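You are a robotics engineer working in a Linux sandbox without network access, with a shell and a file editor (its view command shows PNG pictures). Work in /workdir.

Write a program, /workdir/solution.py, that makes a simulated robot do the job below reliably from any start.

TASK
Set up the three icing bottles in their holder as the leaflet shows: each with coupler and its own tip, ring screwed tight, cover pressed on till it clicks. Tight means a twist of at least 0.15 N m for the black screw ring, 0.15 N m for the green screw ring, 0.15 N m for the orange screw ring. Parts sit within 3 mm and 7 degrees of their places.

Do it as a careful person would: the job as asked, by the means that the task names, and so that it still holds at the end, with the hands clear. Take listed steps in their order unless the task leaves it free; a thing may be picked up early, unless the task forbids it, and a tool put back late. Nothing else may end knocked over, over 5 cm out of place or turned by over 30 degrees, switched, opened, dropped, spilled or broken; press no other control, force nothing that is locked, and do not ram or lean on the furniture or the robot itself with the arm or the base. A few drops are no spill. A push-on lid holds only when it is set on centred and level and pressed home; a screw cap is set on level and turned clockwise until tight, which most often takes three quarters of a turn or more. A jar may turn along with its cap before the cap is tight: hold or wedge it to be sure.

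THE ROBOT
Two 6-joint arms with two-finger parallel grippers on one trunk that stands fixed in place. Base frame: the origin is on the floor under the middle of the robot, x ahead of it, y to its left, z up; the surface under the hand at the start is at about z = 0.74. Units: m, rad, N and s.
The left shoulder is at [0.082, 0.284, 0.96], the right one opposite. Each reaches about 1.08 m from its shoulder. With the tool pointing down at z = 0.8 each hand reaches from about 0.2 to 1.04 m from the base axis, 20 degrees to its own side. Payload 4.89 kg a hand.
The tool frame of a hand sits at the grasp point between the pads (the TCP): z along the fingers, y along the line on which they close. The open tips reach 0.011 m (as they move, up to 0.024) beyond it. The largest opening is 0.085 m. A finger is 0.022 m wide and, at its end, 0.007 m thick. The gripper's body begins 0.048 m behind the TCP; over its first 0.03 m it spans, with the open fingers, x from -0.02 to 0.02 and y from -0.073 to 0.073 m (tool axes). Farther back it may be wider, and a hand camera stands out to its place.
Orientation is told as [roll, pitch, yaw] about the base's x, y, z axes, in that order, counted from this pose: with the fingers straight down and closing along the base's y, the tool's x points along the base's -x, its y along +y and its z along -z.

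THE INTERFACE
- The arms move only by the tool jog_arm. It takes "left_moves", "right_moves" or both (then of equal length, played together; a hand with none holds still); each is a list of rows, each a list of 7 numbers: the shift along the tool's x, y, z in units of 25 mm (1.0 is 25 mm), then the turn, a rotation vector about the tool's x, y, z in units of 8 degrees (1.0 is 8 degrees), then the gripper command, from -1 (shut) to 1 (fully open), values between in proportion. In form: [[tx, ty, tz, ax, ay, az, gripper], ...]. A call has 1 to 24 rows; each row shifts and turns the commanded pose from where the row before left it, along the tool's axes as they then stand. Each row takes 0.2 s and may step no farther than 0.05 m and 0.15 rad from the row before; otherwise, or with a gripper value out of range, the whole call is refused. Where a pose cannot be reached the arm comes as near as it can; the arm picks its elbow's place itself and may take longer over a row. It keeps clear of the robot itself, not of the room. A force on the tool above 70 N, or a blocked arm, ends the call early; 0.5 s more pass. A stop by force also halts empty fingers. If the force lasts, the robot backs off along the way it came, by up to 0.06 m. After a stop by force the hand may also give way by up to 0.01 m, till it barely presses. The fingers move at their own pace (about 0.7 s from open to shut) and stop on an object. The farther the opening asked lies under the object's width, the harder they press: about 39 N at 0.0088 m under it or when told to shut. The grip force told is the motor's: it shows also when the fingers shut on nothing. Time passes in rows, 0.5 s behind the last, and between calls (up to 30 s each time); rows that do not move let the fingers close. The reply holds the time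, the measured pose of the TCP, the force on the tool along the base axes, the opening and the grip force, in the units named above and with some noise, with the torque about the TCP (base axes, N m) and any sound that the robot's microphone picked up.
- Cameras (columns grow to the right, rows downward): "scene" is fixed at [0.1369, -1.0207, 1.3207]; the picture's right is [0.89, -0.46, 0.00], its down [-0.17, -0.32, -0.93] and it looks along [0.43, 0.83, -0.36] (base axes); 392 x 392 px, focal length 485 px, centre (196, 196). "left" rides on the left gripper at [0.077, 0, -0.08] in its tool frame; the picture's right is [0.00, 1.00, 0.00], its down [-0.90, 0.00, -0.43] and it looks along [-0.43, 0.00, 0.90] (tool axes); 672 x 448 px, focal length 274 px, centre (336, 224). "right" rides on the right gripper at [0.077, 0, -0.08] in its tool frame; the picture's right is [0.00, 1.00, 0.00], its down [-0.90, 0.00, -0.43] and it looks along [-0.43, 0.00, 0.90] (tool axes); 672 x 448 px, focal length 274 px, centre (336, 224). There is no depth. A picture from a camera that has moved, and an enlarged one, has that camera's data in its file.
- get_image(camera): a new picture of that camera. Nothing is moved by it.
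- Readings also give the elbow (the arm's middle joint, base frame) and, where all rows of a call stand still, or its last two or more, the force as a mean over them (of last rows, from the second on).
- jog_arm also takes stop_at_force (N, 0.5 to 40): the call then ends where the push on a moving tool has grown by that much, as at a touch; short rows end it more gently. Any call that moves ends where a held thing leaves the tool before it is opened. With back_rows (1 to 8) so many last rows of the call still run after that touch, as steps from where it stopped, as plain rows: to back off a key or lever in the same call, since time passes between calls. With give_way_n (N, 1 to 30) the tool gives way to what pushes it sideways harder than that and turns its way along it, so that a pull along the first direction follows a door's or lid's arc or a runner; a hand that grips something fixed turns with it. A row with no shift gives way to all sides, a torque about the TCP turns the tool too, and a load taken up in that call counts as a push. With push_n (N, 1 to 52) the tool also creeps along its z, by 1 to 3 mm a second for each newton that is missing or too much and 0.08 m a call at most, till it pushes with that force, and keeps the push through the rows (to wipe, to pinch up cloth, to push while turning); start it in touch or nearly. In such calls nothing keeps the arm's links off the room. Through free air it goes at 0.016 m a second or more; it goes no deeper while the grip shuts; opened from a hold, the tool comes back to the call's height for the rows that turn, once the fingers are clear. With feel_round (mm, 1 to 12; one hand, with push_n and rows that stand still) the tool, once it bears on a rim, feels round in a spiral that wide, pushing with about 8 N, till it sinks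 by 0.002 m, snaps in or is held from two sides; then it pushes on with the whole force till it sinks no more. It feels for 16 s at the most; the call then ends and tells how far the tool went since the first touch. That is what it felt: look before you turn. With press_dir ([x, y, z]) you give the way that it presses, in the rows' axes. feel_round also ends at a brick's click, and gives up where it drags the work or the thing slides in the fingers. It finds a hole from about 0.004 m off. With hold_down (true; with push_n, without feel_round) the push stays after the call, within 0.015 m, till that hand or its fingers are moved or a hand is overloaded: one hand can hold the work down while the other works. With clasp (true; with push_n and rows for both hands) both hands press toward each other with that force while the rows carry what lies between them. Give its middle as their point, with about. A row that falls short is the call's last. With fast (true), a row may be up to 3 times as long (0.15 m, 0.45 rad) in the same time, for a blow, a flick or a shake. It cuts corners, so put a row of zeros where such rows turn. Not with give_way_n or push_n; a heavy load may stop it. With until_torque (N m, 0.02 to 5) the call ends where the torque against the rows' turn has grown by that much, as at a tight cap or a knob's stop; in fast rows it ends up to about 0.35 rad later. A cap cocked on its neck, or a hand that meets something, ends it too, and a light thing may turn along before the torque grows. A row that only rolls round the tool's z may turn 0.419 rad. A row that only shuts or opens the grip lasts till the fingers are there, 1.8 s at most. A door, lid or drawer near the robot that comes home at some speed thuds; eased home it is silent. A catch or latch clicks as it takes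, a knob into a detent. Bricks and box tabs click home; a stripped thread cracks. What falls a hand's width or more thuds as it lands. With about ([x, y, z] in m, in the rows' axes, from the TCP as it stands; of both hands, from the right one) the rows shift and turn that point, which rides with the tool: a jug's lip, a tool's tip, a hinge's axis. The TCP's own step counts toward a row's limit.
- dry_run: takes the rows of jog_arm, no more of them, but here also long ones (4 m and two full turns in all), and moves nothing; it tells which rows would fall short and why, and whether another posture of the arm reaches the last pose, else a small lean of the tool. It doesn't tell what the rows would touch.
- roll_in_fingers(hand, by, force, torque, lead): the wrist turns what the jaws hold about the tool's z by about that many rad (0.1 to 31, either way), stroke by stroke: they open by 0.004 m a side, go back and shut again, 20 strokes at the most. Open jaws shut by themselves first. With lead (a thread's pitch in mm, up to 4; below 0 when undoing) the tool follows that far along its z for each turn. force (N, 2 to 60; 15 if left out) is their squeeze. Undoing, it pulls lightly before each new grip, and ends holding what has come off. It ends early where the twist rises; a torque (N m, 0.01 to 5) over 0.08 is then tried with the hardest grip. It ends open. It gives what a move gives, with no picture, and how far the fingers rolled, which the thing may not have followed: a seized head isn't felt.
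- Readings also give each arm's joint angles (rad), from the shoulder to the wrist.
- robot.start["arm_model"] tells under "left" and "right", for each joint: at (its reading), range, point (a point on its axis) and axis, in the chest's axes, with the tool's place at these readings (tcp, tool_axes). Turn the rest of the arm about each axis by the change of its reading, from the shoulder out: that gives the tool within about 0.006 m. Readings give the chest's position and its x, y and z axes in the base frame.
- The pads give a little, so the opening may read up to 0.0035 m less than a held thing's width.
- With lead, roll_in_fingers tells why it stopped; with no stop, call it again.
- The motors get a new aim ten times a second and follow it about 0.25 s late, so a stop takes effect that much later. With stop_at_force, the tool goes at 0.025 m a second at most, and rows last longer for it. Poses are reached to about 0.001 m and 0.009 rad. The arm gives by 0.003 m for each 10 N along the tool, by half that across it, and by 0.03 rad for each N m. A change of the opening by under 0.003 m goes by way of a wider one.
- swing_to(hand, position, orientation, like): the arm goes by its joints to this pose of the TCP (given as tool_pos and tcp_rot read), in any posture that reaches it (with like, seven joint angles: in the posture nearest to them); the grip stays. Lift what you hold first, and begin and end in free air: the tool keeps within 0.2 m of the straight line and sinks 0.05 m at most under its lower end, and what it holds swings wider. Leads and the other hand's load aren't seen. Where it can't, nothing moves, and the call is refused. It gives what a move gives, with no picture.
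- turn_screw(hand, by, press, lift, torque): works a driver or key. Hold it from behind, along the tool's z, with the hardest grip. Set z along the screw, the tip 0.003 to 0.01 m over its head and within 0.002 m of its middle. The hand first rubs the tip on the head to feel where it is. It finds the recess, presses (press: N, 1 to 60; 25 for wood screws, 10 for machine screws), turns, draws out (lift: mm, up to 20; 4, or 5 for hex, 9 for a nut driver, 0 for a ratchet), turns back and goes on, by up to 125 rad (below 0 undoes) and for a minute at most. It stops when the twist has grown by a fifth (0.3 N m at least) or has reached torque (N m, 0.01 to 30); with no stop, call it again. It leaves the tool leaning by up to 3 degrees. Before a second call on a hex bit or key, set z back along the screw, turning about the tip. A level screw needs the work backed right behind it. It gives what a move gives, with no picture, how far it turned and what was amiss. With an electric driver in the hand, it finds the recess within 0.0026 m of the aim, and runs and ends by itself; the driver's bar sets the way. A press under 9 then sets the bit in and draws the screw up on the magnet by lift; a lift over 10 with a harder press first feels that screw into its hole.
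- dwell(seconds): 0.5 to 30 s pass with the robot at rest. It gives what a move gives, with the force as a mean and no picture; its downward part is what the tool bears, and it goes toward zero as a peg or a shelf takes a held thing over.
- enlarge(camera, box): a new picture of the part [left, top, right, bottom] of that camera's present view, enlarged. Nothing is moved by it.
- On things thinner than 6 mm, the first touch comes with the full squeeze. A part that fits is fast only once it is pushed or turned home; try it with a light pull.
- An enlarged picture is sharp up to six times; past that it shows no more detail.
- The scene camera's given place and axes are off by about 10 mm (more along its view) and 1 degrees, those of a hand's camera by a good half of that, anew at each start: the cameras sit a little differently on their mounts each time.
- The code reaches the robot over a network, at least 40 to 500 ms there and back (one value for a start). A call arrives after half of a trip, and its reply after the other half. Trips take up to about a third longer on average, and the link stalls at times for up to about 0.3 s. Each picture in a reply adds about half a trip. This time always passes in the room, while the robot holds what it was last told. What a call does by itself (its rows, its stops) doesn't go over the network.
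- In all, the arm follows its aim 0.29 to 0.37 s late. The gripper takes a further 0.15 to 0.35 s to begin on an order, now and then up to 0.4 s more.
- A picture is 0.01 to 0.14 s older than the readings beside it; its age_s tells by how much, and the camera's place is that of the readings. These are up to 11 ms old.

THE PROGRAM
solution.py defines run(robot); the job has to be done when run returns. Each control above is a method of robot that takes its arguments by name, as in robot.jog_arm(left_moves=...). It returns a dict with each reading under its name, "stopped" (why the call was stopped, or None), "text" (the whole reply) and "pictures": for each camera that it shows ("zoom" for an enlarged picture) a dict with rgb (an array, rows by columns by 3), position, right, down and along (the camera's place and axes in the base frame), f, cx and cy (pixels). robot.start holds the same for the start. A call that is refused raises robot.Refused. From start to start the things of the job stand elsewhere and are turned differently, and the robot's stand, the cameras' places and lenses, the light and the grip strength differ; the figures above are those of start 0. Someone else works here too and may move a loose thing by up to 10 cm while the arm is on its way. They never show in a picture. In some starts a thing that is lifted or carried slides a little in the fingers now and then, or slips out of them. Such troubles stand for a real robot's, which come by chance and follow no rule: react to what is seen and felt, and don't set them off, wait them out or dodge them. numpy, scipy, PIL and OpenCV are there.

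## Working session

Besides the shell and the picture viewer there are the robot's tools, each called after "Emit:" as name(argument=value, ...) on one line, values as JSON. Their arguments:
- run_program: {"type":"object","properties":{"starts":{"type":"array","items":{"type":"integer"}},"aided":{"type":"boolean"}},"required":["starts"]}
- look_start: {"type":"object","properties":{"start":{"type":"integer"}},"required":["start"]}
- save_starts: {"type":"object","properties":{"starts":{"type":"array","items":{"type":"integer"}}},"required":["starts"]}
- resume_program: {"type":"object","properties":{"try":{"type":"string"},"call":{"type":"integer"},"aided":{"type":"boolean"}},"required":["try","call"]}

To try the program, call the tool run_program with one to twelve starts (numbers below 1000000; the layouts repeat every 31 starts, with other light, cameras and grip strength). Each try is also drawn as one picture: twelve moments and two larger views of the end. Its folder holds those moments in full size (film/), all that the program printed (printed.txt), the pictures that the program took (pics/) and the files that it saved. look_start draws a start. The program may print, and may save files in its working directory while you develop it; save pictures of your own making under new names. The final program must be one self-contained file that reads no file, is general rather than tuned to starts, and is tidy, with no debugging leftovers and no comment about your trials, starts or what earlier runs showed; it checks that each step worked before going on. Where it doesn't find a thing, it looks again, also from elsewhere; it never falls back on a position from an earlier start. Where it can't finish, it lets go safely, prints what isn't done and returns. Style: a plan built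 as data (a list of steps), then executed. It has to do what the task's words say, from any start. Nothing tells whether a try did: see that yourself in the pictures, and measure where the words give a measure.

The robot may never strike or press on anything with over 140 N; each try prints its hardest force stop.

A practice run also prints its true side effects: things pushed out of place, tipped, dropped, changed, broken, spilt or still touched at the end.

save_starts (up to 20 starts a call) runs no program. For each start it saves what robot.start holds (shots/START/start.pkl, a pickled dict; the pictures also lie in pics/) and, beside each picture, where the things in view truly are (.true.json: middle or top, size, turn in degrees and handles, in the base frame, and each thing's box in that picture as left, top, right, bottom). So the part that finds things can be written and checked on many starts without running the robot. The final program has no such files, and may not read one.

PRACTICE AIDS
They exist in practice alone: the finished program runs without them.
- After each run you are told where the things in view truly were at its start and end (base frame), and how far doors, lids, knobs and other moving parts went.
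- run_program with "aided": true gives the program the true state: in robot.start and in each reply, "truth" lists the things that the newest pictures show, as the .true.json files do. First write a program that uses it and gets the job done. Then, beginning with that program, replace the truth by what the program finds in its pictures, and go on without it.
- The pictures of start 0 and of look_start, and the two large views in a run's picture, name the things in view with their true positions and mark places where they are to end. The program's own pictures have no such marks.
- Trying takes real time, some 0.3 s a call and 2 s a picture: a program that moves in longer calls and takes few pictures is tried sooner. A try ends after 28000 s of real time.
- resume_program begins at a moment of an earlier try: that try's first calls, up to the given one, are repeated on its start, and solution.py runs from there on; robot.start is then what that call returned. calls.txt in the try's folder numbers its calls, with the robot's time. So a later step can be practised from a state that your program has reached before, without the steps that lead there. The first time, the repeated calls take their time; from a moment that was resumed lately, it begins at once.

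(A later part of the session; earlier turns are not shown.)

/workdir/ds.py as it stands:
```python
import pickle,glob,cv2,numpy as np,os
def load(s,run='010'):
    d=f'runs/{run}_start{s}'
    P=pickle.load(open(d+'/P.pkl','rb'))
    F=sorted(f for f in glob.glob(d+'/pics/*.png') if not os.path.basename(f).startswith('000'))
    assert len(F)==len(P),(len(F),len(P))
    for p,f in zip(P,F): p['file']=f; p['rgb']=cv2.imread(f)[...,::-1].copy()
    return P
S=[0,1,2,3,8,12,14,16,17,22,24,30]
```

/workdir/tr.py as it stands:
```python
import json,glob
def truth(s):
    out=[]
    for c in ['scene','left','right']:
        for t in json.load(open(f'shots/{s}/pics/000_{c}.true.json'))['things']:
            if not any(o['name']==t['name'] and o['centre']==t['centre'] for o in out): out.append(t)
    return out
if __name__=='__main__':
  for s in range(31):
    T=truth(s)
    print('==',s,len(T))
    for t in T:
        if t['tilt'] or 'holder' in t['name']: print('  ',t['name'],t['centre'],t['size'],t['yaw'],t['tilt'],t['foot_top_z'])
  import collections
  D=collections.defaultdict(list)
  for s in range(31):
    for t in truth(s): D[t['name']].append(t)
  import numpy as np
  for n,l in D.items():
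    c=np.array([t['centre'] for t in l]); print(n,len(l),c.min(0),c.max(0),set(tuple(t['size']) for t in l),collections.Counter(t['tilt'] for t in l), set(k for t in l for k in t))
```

View /workdir/v/a.png

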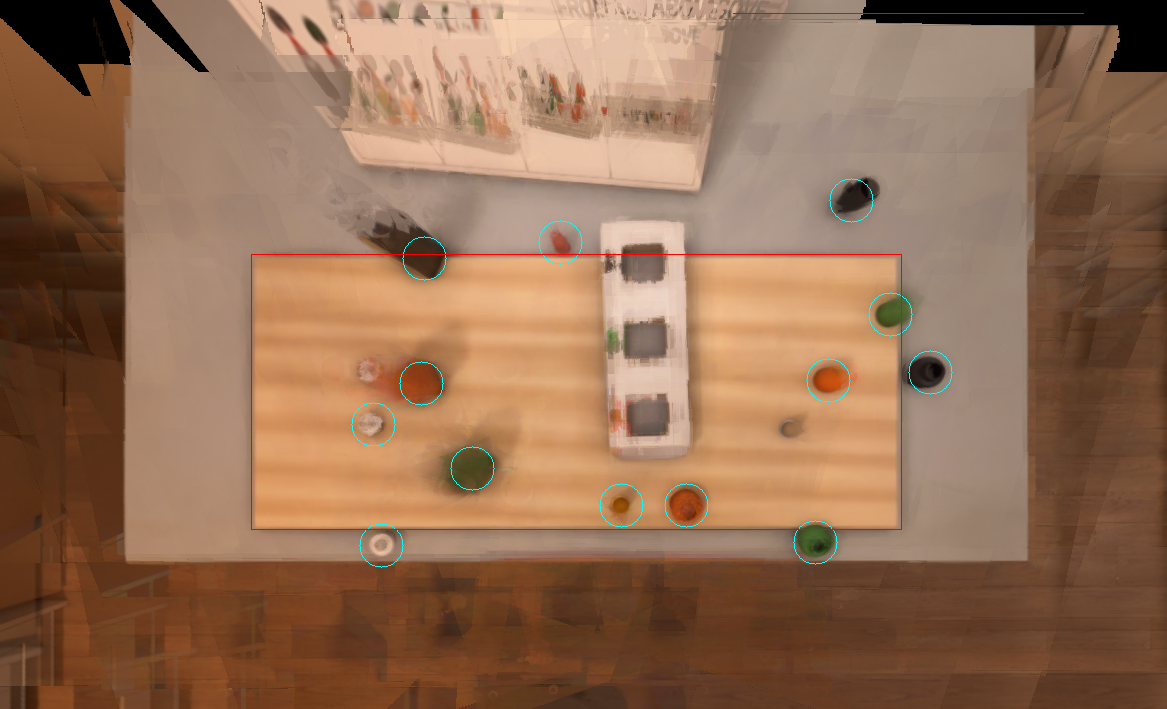

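```bash
cd /workdir && wc -l src/*.py && cat src/d_scene.py
```

```text
  308 src/a_core.py
  154 src/b_shapes.py
  296 src/c_view.py
  352 src/d_scene.py
  317 src/e_plan.py
  390 src/f_job.py
 1817 total


# ---------------------------------------------------------------- what stands where

SLOTS = {-1: "black", 0: "green", 1: "orange"}    # counted along the holder's x
BOARD_HALF = np.array([0.165, 0.390])
LEAFLET_HALF_WIDTH, LEAFLET_LENGTH, LEAFLET_SLOPE = 0.21, 0.32, np.radians(62)


def spot_board(views):
    """The middle of the wooden board, which is yellower than the table round it."""
    cell = 2 * MM
    grid = work_area(BOARD_Z, cell)
    plan = plan_view(views, lambda view: view.tone(GREEN) - view.tone(BLUE), grid)
    plan = np.clip(np.nan_to_num(plan, nan=0.25), 0.1, 0.4)
    patch = lattice(np.arange(-95, 96) * cell, np.arange(-207, 208) * cell)
    rim = box_distance(patch, -BOARD_HALF, BOARD_HALF)
    inner, outer = ((s * rim > 0) * np.exp(-abs(rim) / 0.008) for s in (-1, 1))
    score = cv2.filter2D(plan, -1, inner / inner.sum() - outer / outer.sum())
    return grid.reshape(-1, 3)[score.argmax()]


def spot_leaflet(views, board):
    """The frame of the leaflet's face: at the middle of its foot, x up the slope, z outward."""
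    cell = 2 * MM
    grid = lattice(board[0] + np.arange(0.1, 0.5, cell), board[1] + np.arange(-0.45, 0.45, cell),
                   [TABLE_Z + 0.007])[:, :, 0]
    plan = plan_view(views, lambda view: view.tone(RED), grid)
    brightening = np.clip(np.nan_to_num(np.gradient(plan, axis=0)), 0, 0.1)
    patch = lattice(np.arange(-60, 61) * cell, np.arange(-115, 116) * cell, [0])[:, :, 0]
    found = []
    for yaw in np.radians(np.arange(-25, 26)):
        back, side, _ = np.moveaxis(patch @ rot_z(yaw), -1, 0)
        edge, bare = np.exp(-(back / 0.003) ** 2), np.exp(-((back + 0.022) / 0.008) ** 2)
        score = cv2.filter2D(brightening, -1, (edge - bare / 2) * (abs(side) < LEAFLET_HALF_WIDTH))
        found.append((score.max(), yaw, grid.reshape(-1, 3)[score.argmax()]))
    _, yaw, foot = max(found, key=lambda entry: entry[0])
    return Pose(foot, rot_z(yaw) @ rot_y(-LEAFLET_SLOPE))


@dataclass(eq=False)
class Part:
    name: str
    kind: Kind
    slot: int
    shape: Shape
    paint: str
    pose: Pose = None
    pressed: bool = False
    seated: bool = False
    grasps: list = field(default_factory=list)

    @property
    def centre(self):
        return self.pose.world(self.shape.middle)

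    @property
    def top(self):
        return self.pose.world(self.shape.points)[:, 2].max()

    def by_shape_alone(self):
        """The part without its colour, which is not needed once it is known and fails in shadow."""
        return replace(self, paint="any")

    def hide_in(self, view):
        points = self.pose.world(self.shape.points)
        mask = view.hull(points + 2 * MM * unit(points - self.centre))
        view.hide(mask, self.top)
        view.explained |= mask


@dataclass(frozen=True, order=True)
class Sighting:
    evidence: float
    quality: float
    pose: Pose = field(compare=False)

    def unless_beaten(self, rival):
        """This sighting, unless one that was fitted more freely is clearly better."""
        return rival if rival.evidence > 1.2 * self.evidence else self


def flat_shifts(reach):
    return lattice(*[np.linspace(-reach, reach, 17)] * 2, [0]).reshape(-1, 3)


def best_supported(shape, views, poses, shifts, keep):
    """Shifts each pose to where the views have most edges for it, and keeps the best ones."""
    supports = np.array([sum(view.edge_support(shape, pose, shifts) for view in views)
                         for pose in poses])
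    return [poses[k].shifted(shifts[supports[k].argmax()])
            for k in np.argsort(-supports.max(1))[:keep]]


def turns_of(shape, tilts, headings):
    """Orientations with the given tilts; a square shape is also spun about its axis."""
    turns = []
    for tilt in tilts:
        if np.sin(tilt) < 0.01:
            yaws = np.radians(np.arange(0, 90, 10)) if shape.square else [0]
        else:
            yaws = np.linspace(0, 2 * np.pi, int(headings * np.sin(tilt) + 0.5), endpoint=False)
        turns += [rot_z(yaw) @ rot_y(tilt) for yaw in yaws]
    return turns


class Scene:
    """The board, the leaflet, the holder and the parts, as last seen."""
    SURE, LIKELY = 0.6, 0.45

    def __init__(self, parts):
        self.parts = parts
        self.board = self.leaflet = self.holder = None

    def spot_fixtures(self, views, holder):
        self.board = spot_board(views)
        self.leaflet = spot_leaflet(views, self.board)
        self.holder = orient_holder(views, holder)

    def part(self, kind, slot):
        return next(part for part in self.parts if (part.kind.name, part.slot) == (kind, slot))

    def loose_parts(self):
        return [part for part in self.parts if part.pose and not part.seated]

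    def move_holder(self, pose):
        """Takes a new pose of the holder; what is seated goes with it."""
        change = pose @ self.holder.inverse()
        self.holder = pose
        for part in self.parts:
            if part.seated:
                part.pose = change @ part.pose

    def pocket(self, slot):
        return self.holder @ level_pose(slot * HOLDER.PITCH, 0, -HOLDER.DEPTH)

    def guide(self, part):
        return part.kind.guide and self.part(part.kind.guide, part.slot)

    def seat(self, part, sunk=0.0):
        """The pose of a part when set in place."""
        pocket, guide = self.pocket(part.slot), self.guide(part)
        x, y, _ = guide.pose.p if guide else pocket.p
        return Pose(np.array([x, y, pocket.p[2] + part.kind.seat - sunk]), pocket.R)

    def misfit(self, part, sunk=0.0):
        """How far a part is from its place: sideways, in height and in tilt."""
        x, y, z = self.pocket(part.slot).local(part.pose.p)
        return np.array([max(abs(x), abs(y)), abs(z - part.kind.seat + sunk), part.pose.tilt])

    def near_place(self, part):
        return all(self.misfit(part) < [0.007, part.kind.entry + 0.003, 0.35])

    def confirm(self, part, sunk=0.0):
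        """Counts a part as seated if it was measured in its place; tells whether it was."""
        if not all(self.misfit(part, sunk) < [2.7 * MM, 1.9 * MM, np.radians(5)]):
            return False
        part.pose = level_pose(*part.pose.p[:2], self.seat(part, sunk).p[2], part.pose.yaw)
        part.seated = True
        return True

    def neighbour(self, part):
        return min(self.loose_parts(),
                   key=lambda other: (other is part, length(other.centre - part.centre)))

    def boxes(self):
        """The holder and the leaflet, each as a frame and two corners."""
        return [(self.holder, -np.r_[HOLDER.HALF, HOLDER.HEIGHT], np.r_[HOLDER.HALF, 0]),
                (self.leaflet, np.r_[-0.004, -LEAFLET_HALF_WIDTH, -0.01],
                 np.r_[LEAFLET_LENGTH, LEAFLET_HALF_WIDTH, 0])]

    def beyond_table(self, points):
        return box_distance((points - self.board)[..., :2], -BOARD_HALF - [0.04, 0.16],
                            BOARD_HALF + [0.43, 0.16])

    def beyond_board(self, points):
        return box_distance((points - self.board)[..., :2], -BOARD_HALF, BOARD_HALF)

    def floor(self, points):
        """The height of the table, the board, the holder or its pocket under points."""
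        rim, *pockets = HOLDER.borders(self.holder.local(points))[:4]
        holder = self.holder.p[2] - HOLDER.DEPTH * (np.min(pockets, 0) < MM)
        return np.where(rim > 0, holder, np.where(self.beyond_board(points) < 0, BOARD_Z, TABLE_Z))

    def furnish(self, view, without=()):
        """Marks in a view what the board, the holder and the known parts hide."""
        view.hide(self.beyond_board(view.ground(BOARD_Z)) < 0, BOARD_Z - 2 * MM)
        view.hide(view.hull(self.holder.world(HOLDER.points)), self.holder.p[2] - 2 * MM)
        for part in self.parts:
            if part.pose and part not in without:
                part.hide_in(view)
        return view

    def bare(self, view):
        """The pixels that would show no edges if no part were there."""
        table = view.ground(TABLE_Z)
        mask = ((self.beyond_table(table) < -3 * MM) & (abs(self.beyond_board(table)) > 2 * MM)
                & (abs(self.beyond_board(view.ground(BOARD_Z))) > 2 * MM))
        for frame, low, high in self.boxes():
            mask &= ~view.hull(frame.world(box_corners(low - 3 * MM, high + 3 * MM)))
        mask |= HOLDER.borders(self.holder.local(view.ground(self.holder.p[2]))).min(0) > 3 * MM
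        return mask

    def judge(self, part, pose, views):
        """How well edges and colour bear out that a part has a pose."""
        share, extent = agreement(part.shape, pose, views)
        painted = np.hstack([view.read(view.painted(part.paint),
                                       pose.world([part.shape.surface(pose.local(view.camera.p))]))
                             for view in views])
        quality = share * min(1, 4 * np.nansum(painted) / (np.isfinite(painted).sum() + 20),
                              3 * np.isfinite(painted).mean())
        return Sighting((quality - 0.25) * np.sqrt(extent), quality, pose)

    def rests(self, shape, pose):
        """Whether a shape neither floats nor lies deep in what is under it."""
        points = pose.world(shape.points)
        gaps = points[:, 2] - self.floor(points)
        return gaps.min() < 3 * MM and np.mean(gaps < -3 * MM) < 0.04

    def guesses(self, shape, views, spot, turns, keep):
        """The poses on the ground near a spot that have most edges in the views."""
        shifts = flat_shifts(0.007 + 0.3 * shape.radius)
        bases = [Pose(np.r_[(spot - turn @ shape.middle)[:2], z - min(shape.points @ turn[2])], turn)
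                 for turn in turns for z in np.unique(self.floor(spot + 1.5 * shifts))]
        return best_supported(shape, views, bases, shifts, keep)

    def best_fit(self, part, views, guesses, slack, axes=np.eye(3), grounded=True):
        reach = 1.5 * MM + part.shape.radius / 12
        poses = [refine(part.shape, guess, views, slack, reach, axes) for guess in guesses]
        return max((self.judge(part, pose, views) for pose in poses
                    if not grounded or self.rests(part.shape, pose)), default=Sighting(0, 0, None))

    def sight(self, part, views, spot, thorough=True):
        """The best sighting of a part near a spot: standing or, if thorough, lying or leaning."""
        shape = part.shape
        turns = turns_of(shape, shape.rests if thorough else [0], 24)
        guesses = self.guesses(shape, views, spot, turns, 6 if thorough else 3)
        resting = self.best_fit(part, views, guesses, SLIDING)
        if not thorough:
            return resting
        if resting.quality < self.SURE:
            turns = turns_of(shape, np.radians(np.arange(15, 170, 18)), 20)
            if shape.square:
                turns += [turn @ rot_z(spin) for spin in (0.5, 1.05)
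                          for turn in turns_of(shape, np.radians([15, 70, 90]), 20)]
            guesses += self.guesses(shape, views, spot, turns, 10)
        return resting.unless_beaten(self.best_fit(part, views, guesses, FREE))

    def stood_up(self, shape, pose, views):
        """A measured pose; one that is all but upright on the ground is made just so."""
        ground = self.floor(pose.p)
        if pose.tilt > 0.07 or abs(pose.p[2] - ground) > 2.5 * MM:
            return pose
        return refine(shape, level_pose(*pose.p[:2], ground, pose.yaw), views, SLIDING, 2 * MM)

    def track(self, part, views):
        """Measures a part anew in close views; tells whether it is still about there."""
        beneath = [other for other in self.parts if other.seated and other.top < part.top + 5 * MM
                   and length((other.centre - part.centre)[:2]) < 0.015]
        views = [self.furnish(view, without=[part, *beneath]) for view in views]
        fit = partial(self.best_fit, part.by_shape_alone() if part.pressed else part, views,
                      grounded=False)
        best = fit([part.pose], SLIDING)
        if len(views) > 1:
            best = best.unless_beaten(fit([part.pose], FREE))
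        if best.quality < self.SURE and not beneath:
            best = max(best, self.sight(part, views, part.centre))
        elif best.quality < self.SURE + 0.1 and len(views) > 1:
            bases = [Pose(part.pose.p + rise * MM * UP, turn) for rise in range(0, 16, 3)
                     for turn in turns_of(part.shape, (0, 0.2, 0.4), 30)]
            guesses = best_supported(part.shape, views, bases, flat_shifts(0.007), 6)
            best = best.unless_beaten(fit(guesses, FREE))
        if best.quality > self.LIKELY:
            part.pose = self.stood_up(part.shape, best.pose, views)
        return best.quality > self.LIKELY

    def still_there(self, part, view):
        """Whether a view shows a part just where it was measured."""
        views = [self.furnish(view, without=[part])]
        pose = refine(part.shape, part.pose, views, SLIDING, reach=1.5 * MM)
        return (length(pose.p - part.pose.p) < 2.5 * MM
                and self.judge(part.by_shape_alone(), pose, views).quality > self.LIKELY)

    def track_held(self, part, view, tool):
        """The pose of a part in the fingers, which may have slid between the pads; or None."""
        shape, views = part.shape, [view]
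        turns = [rot(angle * tool.R[:, 1]) @ part.pose.R for angle in np.linspace(-0.5, 0.5, 9)]
        bases = [Pose(part.centre - turn @ shape.middle, turn) for turn in turns]
        guesses = best_supported(shape, views, bases, flat_shifts(0.01) @ tool.R.T[[0, 2, 1]], 2)
        fit = partial(self.best_fit, part.by_shape_alone(), views, axes=tool.R, grounded=False)
        steady, shifted = fit([part.pose], GRIPPED), fit([part.pose], SHIFTED)
        slid = fit([part.pose, *guesses], SLIPPING)
        best = steady.unless_beaten(shifted.unless_beaten(slid))
        return best.pose if best.quality > self.LIKELY else None

    def track_holder(self, views, guess):
        """Measures the holder anew; tells whether it is about at a guessed pose."""
        before = self.holder
        self.move_holder(guess)
        views = [self.furnish(view) for view in views]
        pose = refine(HOLDER, guess, views, SLIDING, reach=6 * MM)
        found = agreement(HOLDER, pose, views)[0] > self.SURE
        self.move_holder(pose if found else before)
        return found

    def clues(self, part, views):
        """Spots where the views agree on the part's colour or, if it has none, on bent edges."""
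        cell = 3 * MM
        grid = work_area(0, cell)
        grid[..., 2] = np.maximum(self.floor(grid), BOARD_Z - 6 * MM) + 0.25 * part.shape.height
        votes = plan_view(views, lambda view: view.clutter() if part.paint == "plain"
                          else view.painted(part.paint), grid)
        votes = np.nan_to_num(votes) * (self.beyond_table(grid) < -cell)
        votes = ndimage.gaussian_filter(votes, 0.3 * part.shape.radius / cell)
        peaks = (votes == ndimage.maximum_filter(votes, 7)) & (votes > 0.05)
        return grid[peaks][np.argsort(-votes[peaks])][:6]

    def find(self, parts, views):
        """Seeks parts in the views, where no known thing explains what is seen."""
        for view in views:
            self.furnish(view, without=parts).explained |= ~self.bare(view)
        for part in parts:
            clues = [(spot, best_views(views, spot)) for spot in self.clues(part, views)]
            part.pose, quality = None, self.LIKELY
            for thorough, (spot, near) in itertools.product((False, True), clues):
                if quality < self.SURE and len(near) > 1:
                    sighting = self.sight(part, near, spot, thorough)
                    if sighting.quality > quality:
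                        part.pose, quality = sighting.pose, sighting.quality
            for view in views if part.pose else ():
                part.hide_in(view)


def best_views(views, spot, count=4):
    """The views that show a spot and its surroundings largest."""
    around = spot + box_corners([-0.012, -0.012, 0], [0.012, 0.012, 0.015])[None]
    shown = [view.shows(view.project(around), around[..., 2]).mean() for view in views]
    ranked = [(share / length(view.camera.p - spot), view)
              for share, view in zip(shown, views) if share > 0.3]
    return [view for _, view in sorted(ranked, key=lambda entry: -entry[0])[:count]]


def all_parts():
    """The parts, those first that are easiest to find."""
    coloured = [Part(f"{colour} {kind}", KINDS[kind], slot, shape, colour)
                for kind, shape in (("bottle", BOTTLE), ("ring", RING), ("cover", COVER))
                for slot, colour in SLOTS.items()]
    couplers = [Part(f"coupler for the {colour} bottle", KINDS["coupler"], slot, COUPLER, "plain")
                for slot, colour in SLOTS.items()]
    return [*coloured, Part("gold grass tip", KINDS["tip"], 0, GRASS_TIP, "gold"),
            Part("pink star tip", KINDS["tip"], 1, STAR_TIP, "pink"), *couplers,
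            Part("silver round tip", KINDS["tip"], -1, ROUND_TIP, "plain")]
```

```bash
cd /workdir && cat t_leaf.py && cat lib.py && cat build.sh && cat ed.py
```

```text
from lib import *
cell=2*MM
if not os.path.exists('/tmp/leaf.pkl'):
  out=[]
  for d in sorted(glob.glob('runs/01[13459]_*'))[::-1]:
    try: R=Run(d[5:]); n=min(n for n in R.M if R.M[n]['part'])
    except Exception: continue
    sc=R.worker(n).scene; board=sc.board
    grid = lattice(board[0] + np.arange(0.1, 0.5, cell), board[1] + np.arange(-0.45, 0.45, cell),[TABLE_Z + 0.007])[:, :, 0]
    V=[R.view(k) for k in range(1,n)]; f=lambda V:[plan_view(V, lambda view: view.tone(c), grid) for c in (RED,BLUE)]
    a=f(V)
    for v in V[:6]: v.place(CAMERA_MOUNT,.008)
    out.append((R.k,grid,board,board+[.262,.052,0] if R.k==9 else sc.leaflet.p,a,f(V[:6])))
  pickle.dump(out,open('/tmp/leaf.pkl','wb'))
D=pickle.load(open('/tmp/leaf.pkl','rb'))
patch = lattice(np.arange(-60, 61) * cell, np.arange(-115, 116) * cell, [0])[:, :, 0]
def spot(plan,grid,board,w,clip):
    g=np.clip(np.nan_to_num(np.gradient(plan, axis=0)),-clip,clip)*(grid[...,0]>board[0]+.175); found=[]
    for yaw in np.radians(np.arange(-24, 26,2)):
        back, side, _ = np.moveaxis(patch @ rot_z(yaw), -1, 0)
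        score = cv2.filter2D(g, -1, np.exp(-(back / w) ** 2) * (abs(side) < LEAFLET_HALF_WIDTH),borderType=cv2.BORDER_CONSTANT)
        found.append((score.max(), yaw, grid.reshape(-1, 3)[score.argmax()]))
    return max(found, key=lambda entry: entry[0])[2]
for c in (0,1):
  for w in (.004,.007):
    for clip in (.05,1):
        print(c,w,clip,*[np.percentile([abs(spot(d[k][c],d[1],d[2],w,clip)-d[3])[:2]*1e3 for d in D],[50,90,100],axis=0).T.round().ravel() for k in (4,5)])
im=[np.nan_to_num(np.exp(d[5][0])-25).astype(np.uint8)[::-1,::-1] for d in D if d[0] in(33,15,61,9,56)][:6]
cv2.imwrite('v/a.png',np.vstack([np.hstack(im[:2]),np.hstack(im[2:4]),np.hstack(im[4:6])]))
import os,glob,time,pickle,sys
os.environ['OMP_NUM_THREADS']='1';os.environ['OPENBLAS_NUM_THREADS']='1'
for _f in sorted(glob.glob('/workdir/src/*.py')): exec(compile(open(_f).read(),_f,'exec'))
cv2.setNumThreads(1)
from ds import load,S
from tr import truth
from mont import mont
np.set_printoptions(precision=2,suppress=True,linewidth=200)
def mk(p,mount=None): return View(p,Pose(*p['tool']),mount or CAMERA_MOUNT,p['w'])
def mounts(s): return {h:Pose(*v) for h,v in pickle.load(open('mounts.pkl','rb'))[s].items()}
def draw(view,items,centre=None,size=None,out=360):
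    im=view.rgb[...,::-1].copy(); im[view.explained]=im[view.explained]//2+np.uint8([60,0,60])
    if centre is None: k=1;o=np.zeros(2)
    else:
        h=size*view.scale(centre); k=out/(2*h); o=view.project(centre)-h
        im=cv2.warpAffine(im,np.array([[k,0,-k*o[0]],[0,k,-k*o[1]]]),(out,out),flags=cv2.INTER_CUBIC)
    for sh,pose in items:
        for u in (view.edges_of(sh,pose)[1]-o)*k:
            x,y=int(round(u[0])),int(round(u[1]))
            if 0<=x<im.shape[1] and 0<=y<im.shape[0]: im[y,x]=(255,255,0) ; 
            if centre is not None and out>=300: cv2.circle(im,(x,y),1,(255,255,0),-1)
    return im
def shape_of(n):
    for k,v in (('bottle',BOTTLE),('coupler',COUPLER),('silver',ROUND_TIP),('gold',GRASS_TIP),('pink',STAR_TIP),('ring',RING),('cover',COVER)):
        if k in n: return v
def closeups(s):
    P=load(s); M=mounts(s); G={}
    for p in P:
        if p['kind']=='close': G.setdefault(tuple(p['t']['centre']),[p['t']]).append(mk(p,M[p['hand']]))
    return [(g[0],g[1:]) for g in G.values()]
def true_pose(t):
    sh=shape_of(t['name']); return Pose(np.array(t['centre'])-sh.middle,rot_z(np.radians(t['yaw'])))
BO={0:(.725,.065),1:(.63,-.095),2:(.78,.065),3:(.58,.005),8:(.68,.11),12:(.645,.06),14:(.73,-.035),16:(.635,.11),17:(.72,.07),22:(.635,.11),24:(.78,.06),30:(.785,0)}
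def wide(s,kinds=('first','cal','survey')):
    M=mounts(s); return [mk(p,M[p['hand']]) for p in load(s) if p['kind'] in kinds]
def log(*a):
    if os.environ.get('V'): print('     ',*a)
def paint_of(n): return 'plain' if 'coupler' in n or 'silver' in n else n.split()[0]
def scene_of(s,V=None):
    sc=Scene(all_parts()); f=f'/tmp/scene{s}.pkl'; sc.holder=mounts(s)['holder']
    if not os.path.exists(f):
        V=V or wide(s); b=spot_board(V); l=spot_leaflet(V,b); pickle.dump((b,l.p,l.R),open(f,'wb')); print(s,'board',b*1e3,'leaflet',(l.p-b)*1e3,np.degrees(np.arctan2(l.R[1,0],l.R[0,0])))
    b,p,R=pickle.load(open(f,'rb')); sc.board=b; sc.leaflet=Pose(p,R); return sc
class Fake:
    def __init__(s,k): s.start=pickle.load(open(f'shots/{k}/start.pkl','rb'))
def true_scene(s):
    sc=scene_of(s); F=pickle.load(open('odd.pkl','rb')); T=truth(s)[1:]
    for p in sc.parts:
        t=next(t for t in T if shape_of(t['name']) is p.shape and paint_of(t['name'])==p.paint); T.remove(t)
        if t['tilt']: p.pose=Pose(*F[s,tuple(t['centre'])])
        else: q=true_pose(t); p.pose=Pose(np.r_[q.p[:2],.752 if q.p[2]>.746 else .74],q.R)
    return sc
def unpickle(f):
    out=[]
    with open(f,'rb') as h:
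        while True:
            try: out.append(pickle.load(h))
            except EOFError: return out
_p=lambda t:t and Pose(*t)
class Run:
    def __init__(s,name):
        s.d='runs/'+name; s.k=int(name.split('start')[1]); s.M={m['pic']:m for m in unpickle(s.d+'/meta.pkl')}
        s.F=sorted(f for f in glob.glob(s.d+'/pics/*.png') if not os.path.basename(f).startswith('000'))
    def worker(s,n):
        st=s.M[n]['state']; sc=Scene(all_parts()); w=Worker(Fake(s.k%31),sc)
        sc.board,sc.leaflet,sc.holder=st['board'],_p(st['leaflet']),_p(st['holder'])
        for p,(q,se) in zip(sc.parts,st['parts']): p.pose,p.seated=_p(q),se
        for a,(m,l,h,aim,o) in zip(w.arms,st['arms']):
            a.mount,a.hold,a.pose,a.asked_opening=_p(m),_p(h),_p(aim),o; a.load=l and next(p for p in sc.parts if p.name==l)
        w.arm=w.arms[s.M[n]['hand']=='right']; w.part=next((p for p in sc.parts if p.name==s.M[n]['part']),None)
        return w
    def view(s,n):
        m=s.M[n]; mount=_p(s.M[max(s.M)]['state']['arms'][m['hand']=='right'][0])
        return View(dict(rgb=cv2.imread(s.F[n-1])[...,::-1].copy(),f=m['f'],cx=m['c'][0],cy=m['c'][1]),_p(m['tool']),mount,m['w'])
#!/bin/sh
cd /workdir; cat src/*.py > solution.py; [ "$1" = final ] || cat tail.py $1 >> solution.py; python -c "import solution"
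def sub(f,a,b,n=1):
    import glob
    f=glob.glob(f'/workdir/src/{f}_*')[0] if len(f)==1 else f
    s=open(f).read(); assert s.count(a)>=1,(f,a); open(f,'w').write(s.replace(a,b) if n==0 else s.replace(a,b,n))
def span(f,a,b,new):
    import glob
    f=glob.glob(f'/workdir/src/{f}_*')[0] if len(f)==1 else f
    s=open(f).read(); i=s.index(a); j=s.index(b,i+1) if b else len(s); open(f,'w').write(s[:i]+new+s[j:])
```

```bash
cd /workdir && cat src/a_core.py src/b_shapes.py
```

```text
"""Sets up three icing bottles in their holder: bottle, coupler, tip, screw ring, cover."""
import itertools
from dataclasses import dataclass, field, replace
from functools import cache, cached_property, lru_cache, partial, reduce

import cv2
import numpy as np
from scipy import ndimage
from scipy.spatial.transform import Rotation

# ---------------------------------------------------------------- geometry

MM = 0.001
UP = np.array([0.0, 0.0, 1.0])
TABLE_Z = 0.740
BOARD_Z = TABLE_Z + 0.012


class Trouble(Exception):
    """An attempt did not work; the step may be tried again."""


def rot(vector):
    return cv2.Rodrigues(np.asarray(vector, float))[0]


def rot_y(angle):
    return rot([0, angle, 0])


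def rot_z(angle):
    return rot([0, 0, angle])


def turn_of(matrix):
    return Rotation.from_matrix(matrix).as_rotvec()


def length(vectors):
    return np.sqrt(np.einsum("...i,...i", vectors, vectors))


def unit(vectors):
    return vectors / (length(vectors)[..., None] + 1e-12)


def wrap(angle, period=2 * np.pi):
    return (angle + period / 2) % period - period / 2


def leaning(axis):
    """The shortest turn that takes the vertical to an axis, as a rotation vector."""
    return unit(np.array([-axis[1], axis[0] + 1e-9, 0])) * np.arccos(np.clip(axis[2], -1, 1))


def lattice(*axes):
    return np.stack(np.meshgrid(*axes, indexing="ij"), -1)


@dataclass(frozen=True, eq=False)
class Pose:
    p: np.ndarray
    R: np.ndarray

    def __matmul__(self, other):
        return Pose(self.p + self.R @ other.p, self.R @ other.R)

    def inverse(self):
        return Pose(-self.p @ self.R, self.R.T)

    def world(self, points):
        return np.asarray(points) @ self.R.T + self.p

    def local(self, points):
        return (points - self.p) @ self.R

    def shifted(self, shift):
        return Pose(self.p + shift, self.R)

    @property
    def axis(self):
        return self.R[:, 2]

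    @property
    def tilt(self):
        return np.arccos(np.clip(self.R[2, 2], -1, 1))

    @property
    def yaw(self):
        level = rot(-leaning(self.axis)) @ self.R
        return np.arctan2(level[1, 0], level[0, 0])


def level_pose(x, y, z, yaw=0.0):
    return Pose(np.array([x, y, z], float), rot_z(yaw))


def box_distance(points, low, high):
    """Signed distance from points to an axis-aligned box."""
    over = np.maximum(np.subtract(low, points), np.subtract(points, high))
    return length(np.maximum(over, 0)) + np.minimum(reduce(np.maximum, over.T).T, 0)


def box_corners(low, high):
    return np.array(list(itertools.product(*zip(low, high))))


# ---------------------------------------------------------------- the arms

DOWN = np.diag([-1.0, 1.0, -1.0])
FULL_OPENING = 0.085
CAMERA_MOUNT = Pose(np.array([0.0765, 0.0, -0.080]), rot_y(-0.4436) @ rot_z(np.pi / 2))


def tool_axes(yaw, pitch=0.0):
    """Fingers down, turned by yaw; a positive pitch raises the camera's side."""
    return rot_z(yaw) @ rot_y(pitch) @ DOWN


def tip_reach(opening):
    """How far the finger tips stand beyond the TCP; they swing on parallel links."""
    return np.sqrt(0.0575 ** 2 - (opening / 2 - 0.0057) ** 2) - 0.033


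def gripper_boxes(opening):
    """Pads, finger backs, knuckles, links and palm as (low, high) corners in the tool frame."""
    y, z = opening / 2, tip_reach(opening)
    half = [(0.011, y, y + 0.0075, z - 0.0375, z),
            (0.009, y + 0.007, y + 0.0145, z - 0.045, z - 0.006),
            (0.014, y + 0.001, y + 0.022, z - 0.055, z - 0.036),
            (0.020, y, y + 0.034, z - 0.075, z - 0.043),
            (0.020, 0.0, min(y + 0.055, 0.075), -0.105, z - 0.080),
            (0.038, 0.0, 0.020, -0.105, -0.060)]
    return [((-x, min(s * a, s * b), back), (x, max(s * a, s * b), front))
            for x, a, b, back, front in half for s in (1, -1)]


@cache
def hand_boxes(opening):
    """The gripper, the wrist and the camera with its bracket."""
    return np.array(gripper_boxes(opening) + [((-0.040, -0.040, -0.320), (0.040, 0.040, -0.100)),
                                              ((-0.057, -0.023, -0.126), (0.101, 0.023, -0.082))])


@cache
def hand_corners(opening):
    return np.vstack([box_corners(low, high) for low, high in hand_boxes(opening)])


class Listener:
    """The robot, with a record of the sounds that its replies tell of."""

    def __init__(self, robot):
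        self.robot, self.start, self.Refused = robot, robot.start, robot.Refused
        self.sounds = ""

    def __getattr__(self, control):
        def call(**arguments):
            reply = getattr(self.robot, control)(**arguments)
            self.sounds += str(reply.get("heard") or "")
            return reply
        return call

    def clicked(self):
        """Whether a cover was heard to snap on, and has not popped off since."""
        return self.sounds.rfind("snap") > self.sounds.rfind("pop")


class Arm:
    """One arm: kinematics, latest readings, and the part it holds and how."""

    def __init__(self, robot, name):
        self.robot, self.name = robot, name
        self.side = 1 if name == "left" else -1
        self.note(robot.start)
        self.asked_opening = FULL_OPENING
        self.mount = CAMERA_MOUNT
        self.load = self.hold = None
        model = robot.start["arm_model"][name]
        joints = np.array(model["point"] + [model["tcp"]])
        across = np.array(model["axis"][1])
        links = np.diff(joints, axis=0)
        flat = length(links - np.outer(links @ across, across))
        self.base = joints[0] + robot.start["chest position"]
        self.offset = (joints[5] - joints[0]) @ across
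        self.upper, self.fore = flat[2:4]
        self.wrist = abs(links[5] @ model["axis"][5])
        self.hand = abs((links[5] + links[6]) @ model["axis"][6])
        self.limits = np.array(model["range"])

    def read(self, what):
        return np.array(self.reply[f"{self.name}_{what}"])

    def note(self, reply):
        self.reply = reply
        turn = Rotation.from_euler("xyz", self.read("tcp_rot")).as_matrix()
        self.pose = Pose(self.read("tool_pos"), turn @ DOWN)
        self.opening = float(self.read("opening"))

    def posture(self, pose):
        """Joint angles and the line elbow - forearm's end - wrist for a tool pose, or None."""
        wrist = pose.p - self.hand * pose.axis
        x, y, z = wrist - self.base
        if np.hypot(x, y) < abs(self.offset) + 0.06:
            return None
        heading = np.arctan2(y, x) - np.arcsin(self.offset / np.hypot(x, y))
        plane = rot_z(heading)
        m = plane.T @ pose.R @ DOWN
        pitch = np.arctan2(m[0, 2], m[2, 2])
        roll = -np.arcsin(np.clip(m[1, 2], -1, 1))
        out = plane[:2, 0] @ [x, y] - self.wrist * np.cos(pitch)
        rise = z + self.wrist * np.sin(pitch)
        cosine = ((out ** 2 + rise ** 2 - self.upper ** 2 - self.fore ** 2)
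                  / (2 * self.upper * self.fore))
        if not np.cos(self.limits[3, 1] - 0.2) < cosine < 0.965 or abs(roll) > 1.25 or out < 0.1:
            return None
        bend = np.arccos(cosine)
        lift = np.arctan2(out, rise) - np.arctan2(self.fore * np.sin(bend),
                                                  self.upper + self.fore * cosine)
        angles = np.array([-self.side * heading, lift, 0, bend, lift + bend - pitch,
                           np.pi / 2 + self.side * roll, self.side * np.arctan2(m[1, 0], m[1, 1])])
        if np.any(angles < 0.97 * self.limits[:, 0]) or np.any(angles > 0.97 * self.limits[:, 1]):
            return None
        line = [[self.upper * np.sin(lift), 0, self.upper * np.cos(lift)],
                [out, 0, rise], [out, self.offset, rise]]
        return angles, np.vstack([self.base + line @ plane.T, wrist])

    def lean_and_spin(self, pose):
        """The tool's lean, and its yaw counted so that the last joint stays in its range."""
        upright = Pose(pose.p, pose.R @ DOWN)
        posture = self.posture(pose)
        angles = posture[0] if posture else self.read("joint angles")
        near = self.side * (angles[6] - angles[0])
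        return leaning(upright.axis), near + wrap(upright.yaw - near)

    def line(self, start, end, step=0.045):
        """Poses, one for each row, along the straight way between two poses."""
        (lean0, spin0), (lean1, spin1) = self.lean_and_spin(start), self.lean_and_spin(end)
        turn = np.hypot(length(lean1 - lean0), spin1 - spin0) + length(np.cross(lean0, lean1)) / 2
        count = int(max(length(end.p - start.p) / step, turn / 0.135)) + 1
        return [Pose(start.p + t * (end.p - start.p),
                     rot(lean0 + t * (lean1 - lean0)) @ tool_axes(spin0 + t * (spin1 - spin0)))
                for t in np.arange(1, count + 1) / count]

    def rows(self, start, poses):
        steps = [a.inverse() @ b for a, b in zip([start] + poses, poses)]
        grip = np.clip(2 * self.asked_opening / FULL_OPENING - 1, -1, 1)
        return [np.r_[s.p / 0.025, np.degrees(turn_of(s.R)) / 8, grip].round(6).tolist()
                for s in steps]

    def follow(self, poses, **options):
        """Runs through poses; tells whether it came to the last one without a stop."""
        for first in range(0, len(poses), 24):
            batch = poses[first:first + 24]
            rows = self.rows(poses[first - 1] if first else self.pose, batch)
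            self.note(self.robot.jog_arm(**{f"{self.name}_moves": rows}, **options))
            miss = self.pose.inverse() @ batch[-1]
            if self.reply["stopped"] or length(miss.p) > 0.02 or length(turn_of(miss.R)) > 0.07:
                return False
        return True

    def move(self, *poses, step=0.045, **options):
        """Goes straight from pose to pose, with a pause at each so as not to cut the corner."""
        legs = zip((self.pose,) + poses, poses)
        return self.follow([pose for a, b in legs for pose in self.line(a, b, step) + [b]],
                           **options)

    def swing(self, pose):
        self.note(self.robot.swing_to(
            hand=self.name, position=pose.p.tolist(), like=self.read("joint angles").tolist(),
            orientation=Rotation.from_matrix(pose.R @ DOWN).as_euler("xyz").tolist()))

    def settle(self, pose, tolerance):
        """Comes to a nearby pose precisely; as tiny moves are ignored, it corrects from above."""
        aim = pose
        self.swing(aim)
        for _ in range(6):
            miss = (pose.p - self.pose.p) * [1, 1, 0]
            if self.reply["stopped"] or length(miss) < tolerance:
                return
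            aim = aim.shifted(0.7 * miss)
            self.swing(aim.shifted(3 * MM * UP))
            self.swing(aim)

    def press(self, force):
        """Creeps straight down until the hand pushes with a force."""
        for _ in range(4):
            self.follow([self.pose] * 12, push_n=force, press_dir=(-UP @ self.pose.R).tolist())
            if self.reply["stopped"] or self.read("force")[2] > 0.6 * force:
                return

    def grip(self, opening):
        self.asked_opening = round(float(np.clip(opening, 0, FULL_OPENING)), 4)
        self.follow([self.pose])

    def roll(self, angle, torque, lead):
        """Turns what is between the fingers clockwise; tells whether the torque was reached."""
        self.note(self.robot.roll_in_fingers(hand=self.name, by=angle, force=20, torque=torque,
                                             lead=lead))
        return "rose to the torque" in (self.reply["stopped"] or "")

    def holds(self, width):
        """Whether the pads are on a thing of some width, or on a rim that stands out from it."""
        return -2.5 * MM < self.opening - width < 4.2 * MM

    def carried(self):
        """The load with the pose that it has now."""
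        return replace(self.load, pose=self.pose @ self.hold)


# ---------------------------------------------------------------- shapes of the things

def spread(weights, count):
    """Evenly spaced samples over weighted items: item indices, fractions, weight per sample."""
    total = np.cumsum(weights)
    marks = (np.arange(count) + 0.5) * total[-1] / count
    index = np.searchsorted(total, marks)
    return index, (total[index] - marks) / weights[index], total[-1] / count


class Shape:
    """A turned part, given by its cut (radius, height in mm); flats make it a rounded square."""
    SIDES = 48
    CELL = 0.2 * MM
    RAY = np.geomspace(1.2 * MM, 90 * MM, 36)[:, None, None]
    bright_inside = False

    def __init__(self, cut, rests, flats=((0, 0),)):
        self.cut = np.array(cut, float) * MM
        self.flats = np.array(flats, float) * MM
        self.rests = np.radians(rests)
        self.square = bool(self.flats.any())
        self.height = self.cut[:, 1].max()
        self.middle = UP * self.height / 2
        angles = (np.arange(self.SIDES) + 0.5) * 2 * np.pi / self.SIDES
        ways = np.c_[np.cos(angles), np.sin(angles), 0 * angles]
        self.mesh = np.array([r * ways + self.flat(z) * np.sign(r * ways) + z * UP
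                              for r, z in self.cut])
        self.points = self.mesh.reshape(-1, 3)
        self.radius = length(self.points - self.middle).max()
        self.around = np.roll(self.mesh, -1, 1) - self.mesh
        self.along = np.roll(self.mesh, -1, 0) - self.mesh
        self.areas = np.cross((self.around + np.roll(self.around, -1, 0)) / 2, self.along)
        self.creases = (unit(self.areas) * np.roll(unit(self.areas), 1, 0)).sum(-1) < 0.6
        self.skin = np.vstack([self.points[::3], self.scatter(length(self.areas), 600)])
        self.bounds = self.points.min(0), self.points.max(0)
        solid = np.zeros((600, 200), np.uint8)
        cv2.fillPoly(solid, [np.round(self.cut / self.CELL + [0, 5]).astype(np.int32)], 1)
        self.solid = cv2.erode(solid, np.ones((3, 3), np.uint8)).astype(bool)

    def flat(self, z):
        return np.interp(z, self.flats[:, 1], self.flats[:, 0])

    def visible(self, points, eye):
        ray = points + self.RAY * unit(eye - points)
        radius = length(np.maximum(abs(ray[..., :2]) - self.flat(ray[..., 2:]), 0))
        rows = np.clip(ray[..., 2] / self.CELL + 5.5, 0, 599).astype(int)
        return ~self.solid[rows, np.minimum(radius / self.CELL + 0.5, 199).astype(int)].any(0)

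    def outline(self, eye, count):
        """Points and tangents of the edges seen from eye, and the length each stands for."""
        sight = unit(eye - self.mesh)
        front = (self.areas * sight).sum(-1) > 0
        below = np.roll(front, 1, 0)
        sides, rims = front != np.roll(front, 1, 1), (front != below) | (self.creases & front)
        starts = np.vstack([self.mesh[sides], self.mesh[rims]])
        steps = np.vstack([self.along[sides], self.around[rims]])
        way = unit(eye - self.middle)
        index, part, share = spread(length(steps - np.outer(steps @ way, way)), count)
        points = starts[index] + part[:, None] * steps[index]
        seen = self.visible(points, eye)
        return points[seen], unit(steps[index][seen]), share

    def scatter(self, weights, count):
        index, part, _ = spread(weights.ravel(), count)
        other = (np.arange(count) * 0.618) % 1
        return (self.points[index] + part[:, None] * self.around.reshape(-1, 3)[index]
                + other[:, None] * self.along.reshape(-1, 3)[index])

    def surface(self, eye):
        """Points of the surface seen from eye."""
        points = self.scatter(np.maximum((self.areas * unit(eye - self.mesh)).sum(-1), 0), 120)
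        return points[self.visible(points, eye)]


class HolderTop:
    """The white top of the holder with its three pockets and colour dots."""
    HALF = np.array([0.132, 0.045])
    HEIGHT, DEPTH = 0.0318, 0.0238
    PITCH, POCKET, BRIDGE = 0.084, 0.023, 0.038
    DOT_Y, DOT = -0.034, 0.007
    middle = np.zeros(3)
    bright_inside = True

    def __init__(self):
        edges = []
        for x in (-self.PITCH, 0, self.PITCH):
            for k in range(4):
                out, side, _ = rot_z(k * np.pi / 2).T
                edges += [([x, 0, 0] + self.POCKET * (out + t * side), out)
                          for t in np.linspace(-0.8, 0.8, 9)]
            for k in range(12):
                out = rot_z(k * np.pi / 6)[:, 0]
                edges.append(([x, self.DOT_Y, 0] + self.DOT * out, out))
        for s in (-1, 1):
            edges += [([*self.HALF * (t, s), 0], [0, -s, 0]) for t in np.linspace(-0.9, 0.9, 20)]
            edges += [([*self.HALF * (s, t), 0], [-s, 0, 0]) for t in np.linspace(-0.7, 0.7, 8)]
        self.points, to_white = np.array(edges, float).transpose(1, 0, 2)
        self.tangents = np.cross(to_white, UP)

    def outline(self, eye, count):
        return self.points, self.tangents, 5 * MM

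    def borders(self, points):
        """How far points lie on the white side of the rim, the three pockets and the three dots."""
        flat, places = points[..., :2], (-self.PITCH, 0, self.PITCH)
        return np.array([-box_distance(flat, -self.HALF, self.HALF)]
                        + [box_distance(flat - [x, 0], -self.POCKET, self.POCKET) for x in places]
                        + [length(flat - [x, self.DOT_Y]) - self.DOT for x in places])


def tip_shape(top, height, bore, rest):
    cut = [(7.3, 0), (10.75, 0), (10.75, 1), (9.1, 1), (9.1, 9.7), (top, height),
           (bore, height), (bore, height - 3), (7, 10)]
    return Shape(cut, (0, rest, 180))


HOLDER = HolderTop()
BOTTLE = Shape([(0, 0), (5.3, 0), (7.3, 2.9), (7.3, 66), (5.2, 70.2), (14, 76.5), (13.2, 80),
                (13.2, 83.5), (14, 85), (14, 92), (10.5, 92), (10.5, 78.5), (0, 78.5)],
               (0, 90, 180), flats=((14.5, 70.2), (0, 76.5)))
COUPLER = Shape([(5, 0), (8.6, 0), (10, 1.8), (10, 8), (13.4, 8), (13.4, 10.6), (6.5, 10.6),
                 (6.5, 18.4), (4.7, 23), (3.3, 23)], (0, 62, 125, 180))
RING = Shape([(14.5, 0), (18.3, 0), (18.3, 14.2), (17.5, 16), (12.5, 16), (12.5, 21), (11.6, 22),
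              (9.8, 22), (9.8, 13.5), (14.5, 13.5)], (0, 90, 180))
COVER = Shape([(12.8, 0), (15.1, 0), (14.7, 15.2), (9.4, 33.2), (7.5, 34.9), (0, 36), (0, 33.5),
               (7, 32), (12.6, 15)], (0, 92, 107.5, 180))
ROUND_TIP = tip_shape(1.3, 34, 0.7, 108)
GRASS_TIP = tip_shape(6.4, 26, 0.7, 99)
STAR_TIP = tip_shape(5.1, 34, 2.2, 100)


@dataclass(frozen=True)
class Kind:
    """How a kind of part is held and where it belongs; heights are from the part's foot."""
    name: str
    width: float    # between the pads
    waists: tuple   # heights at which the pads may hold it, the best first
    bite: float     # how far the finger tips reach past the waist
    seat: float     # of its foot above the pocket's floor, when set in place
    entry: float    # how far above its seat it may first touch
    short: float    # how far above its seat the hand may come to a stop with it
    guide: str      # the kind of part that it has to be centred on


KINDS = {kind.name: kind for kind in (
    Kind("bottle", 0.0440, (0.056, 0.042, 0.028), 0.012, 0.0, 0.024, 0.005, None),
    Kind("coupler", 0.0265, (0.0093,), 0.0035, 0.084, 0.008, 0.004, "bottle"),
    Kind("tip", 0.0175, (0.0055,), 0.003, 0.0946, 0.0125, 0.003, "coupler"),
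    Kind("ring", 0.0362, (0.008,), 0.005, 0.0895, 0.015, 0.0025, "bottle"),
    Kind("cover", 0.0300, (0.008, 0.013), 0.005, 0.098, 0.007, 0.003, "ring"))}
THREAD_TRAVEL = 0.0075
```

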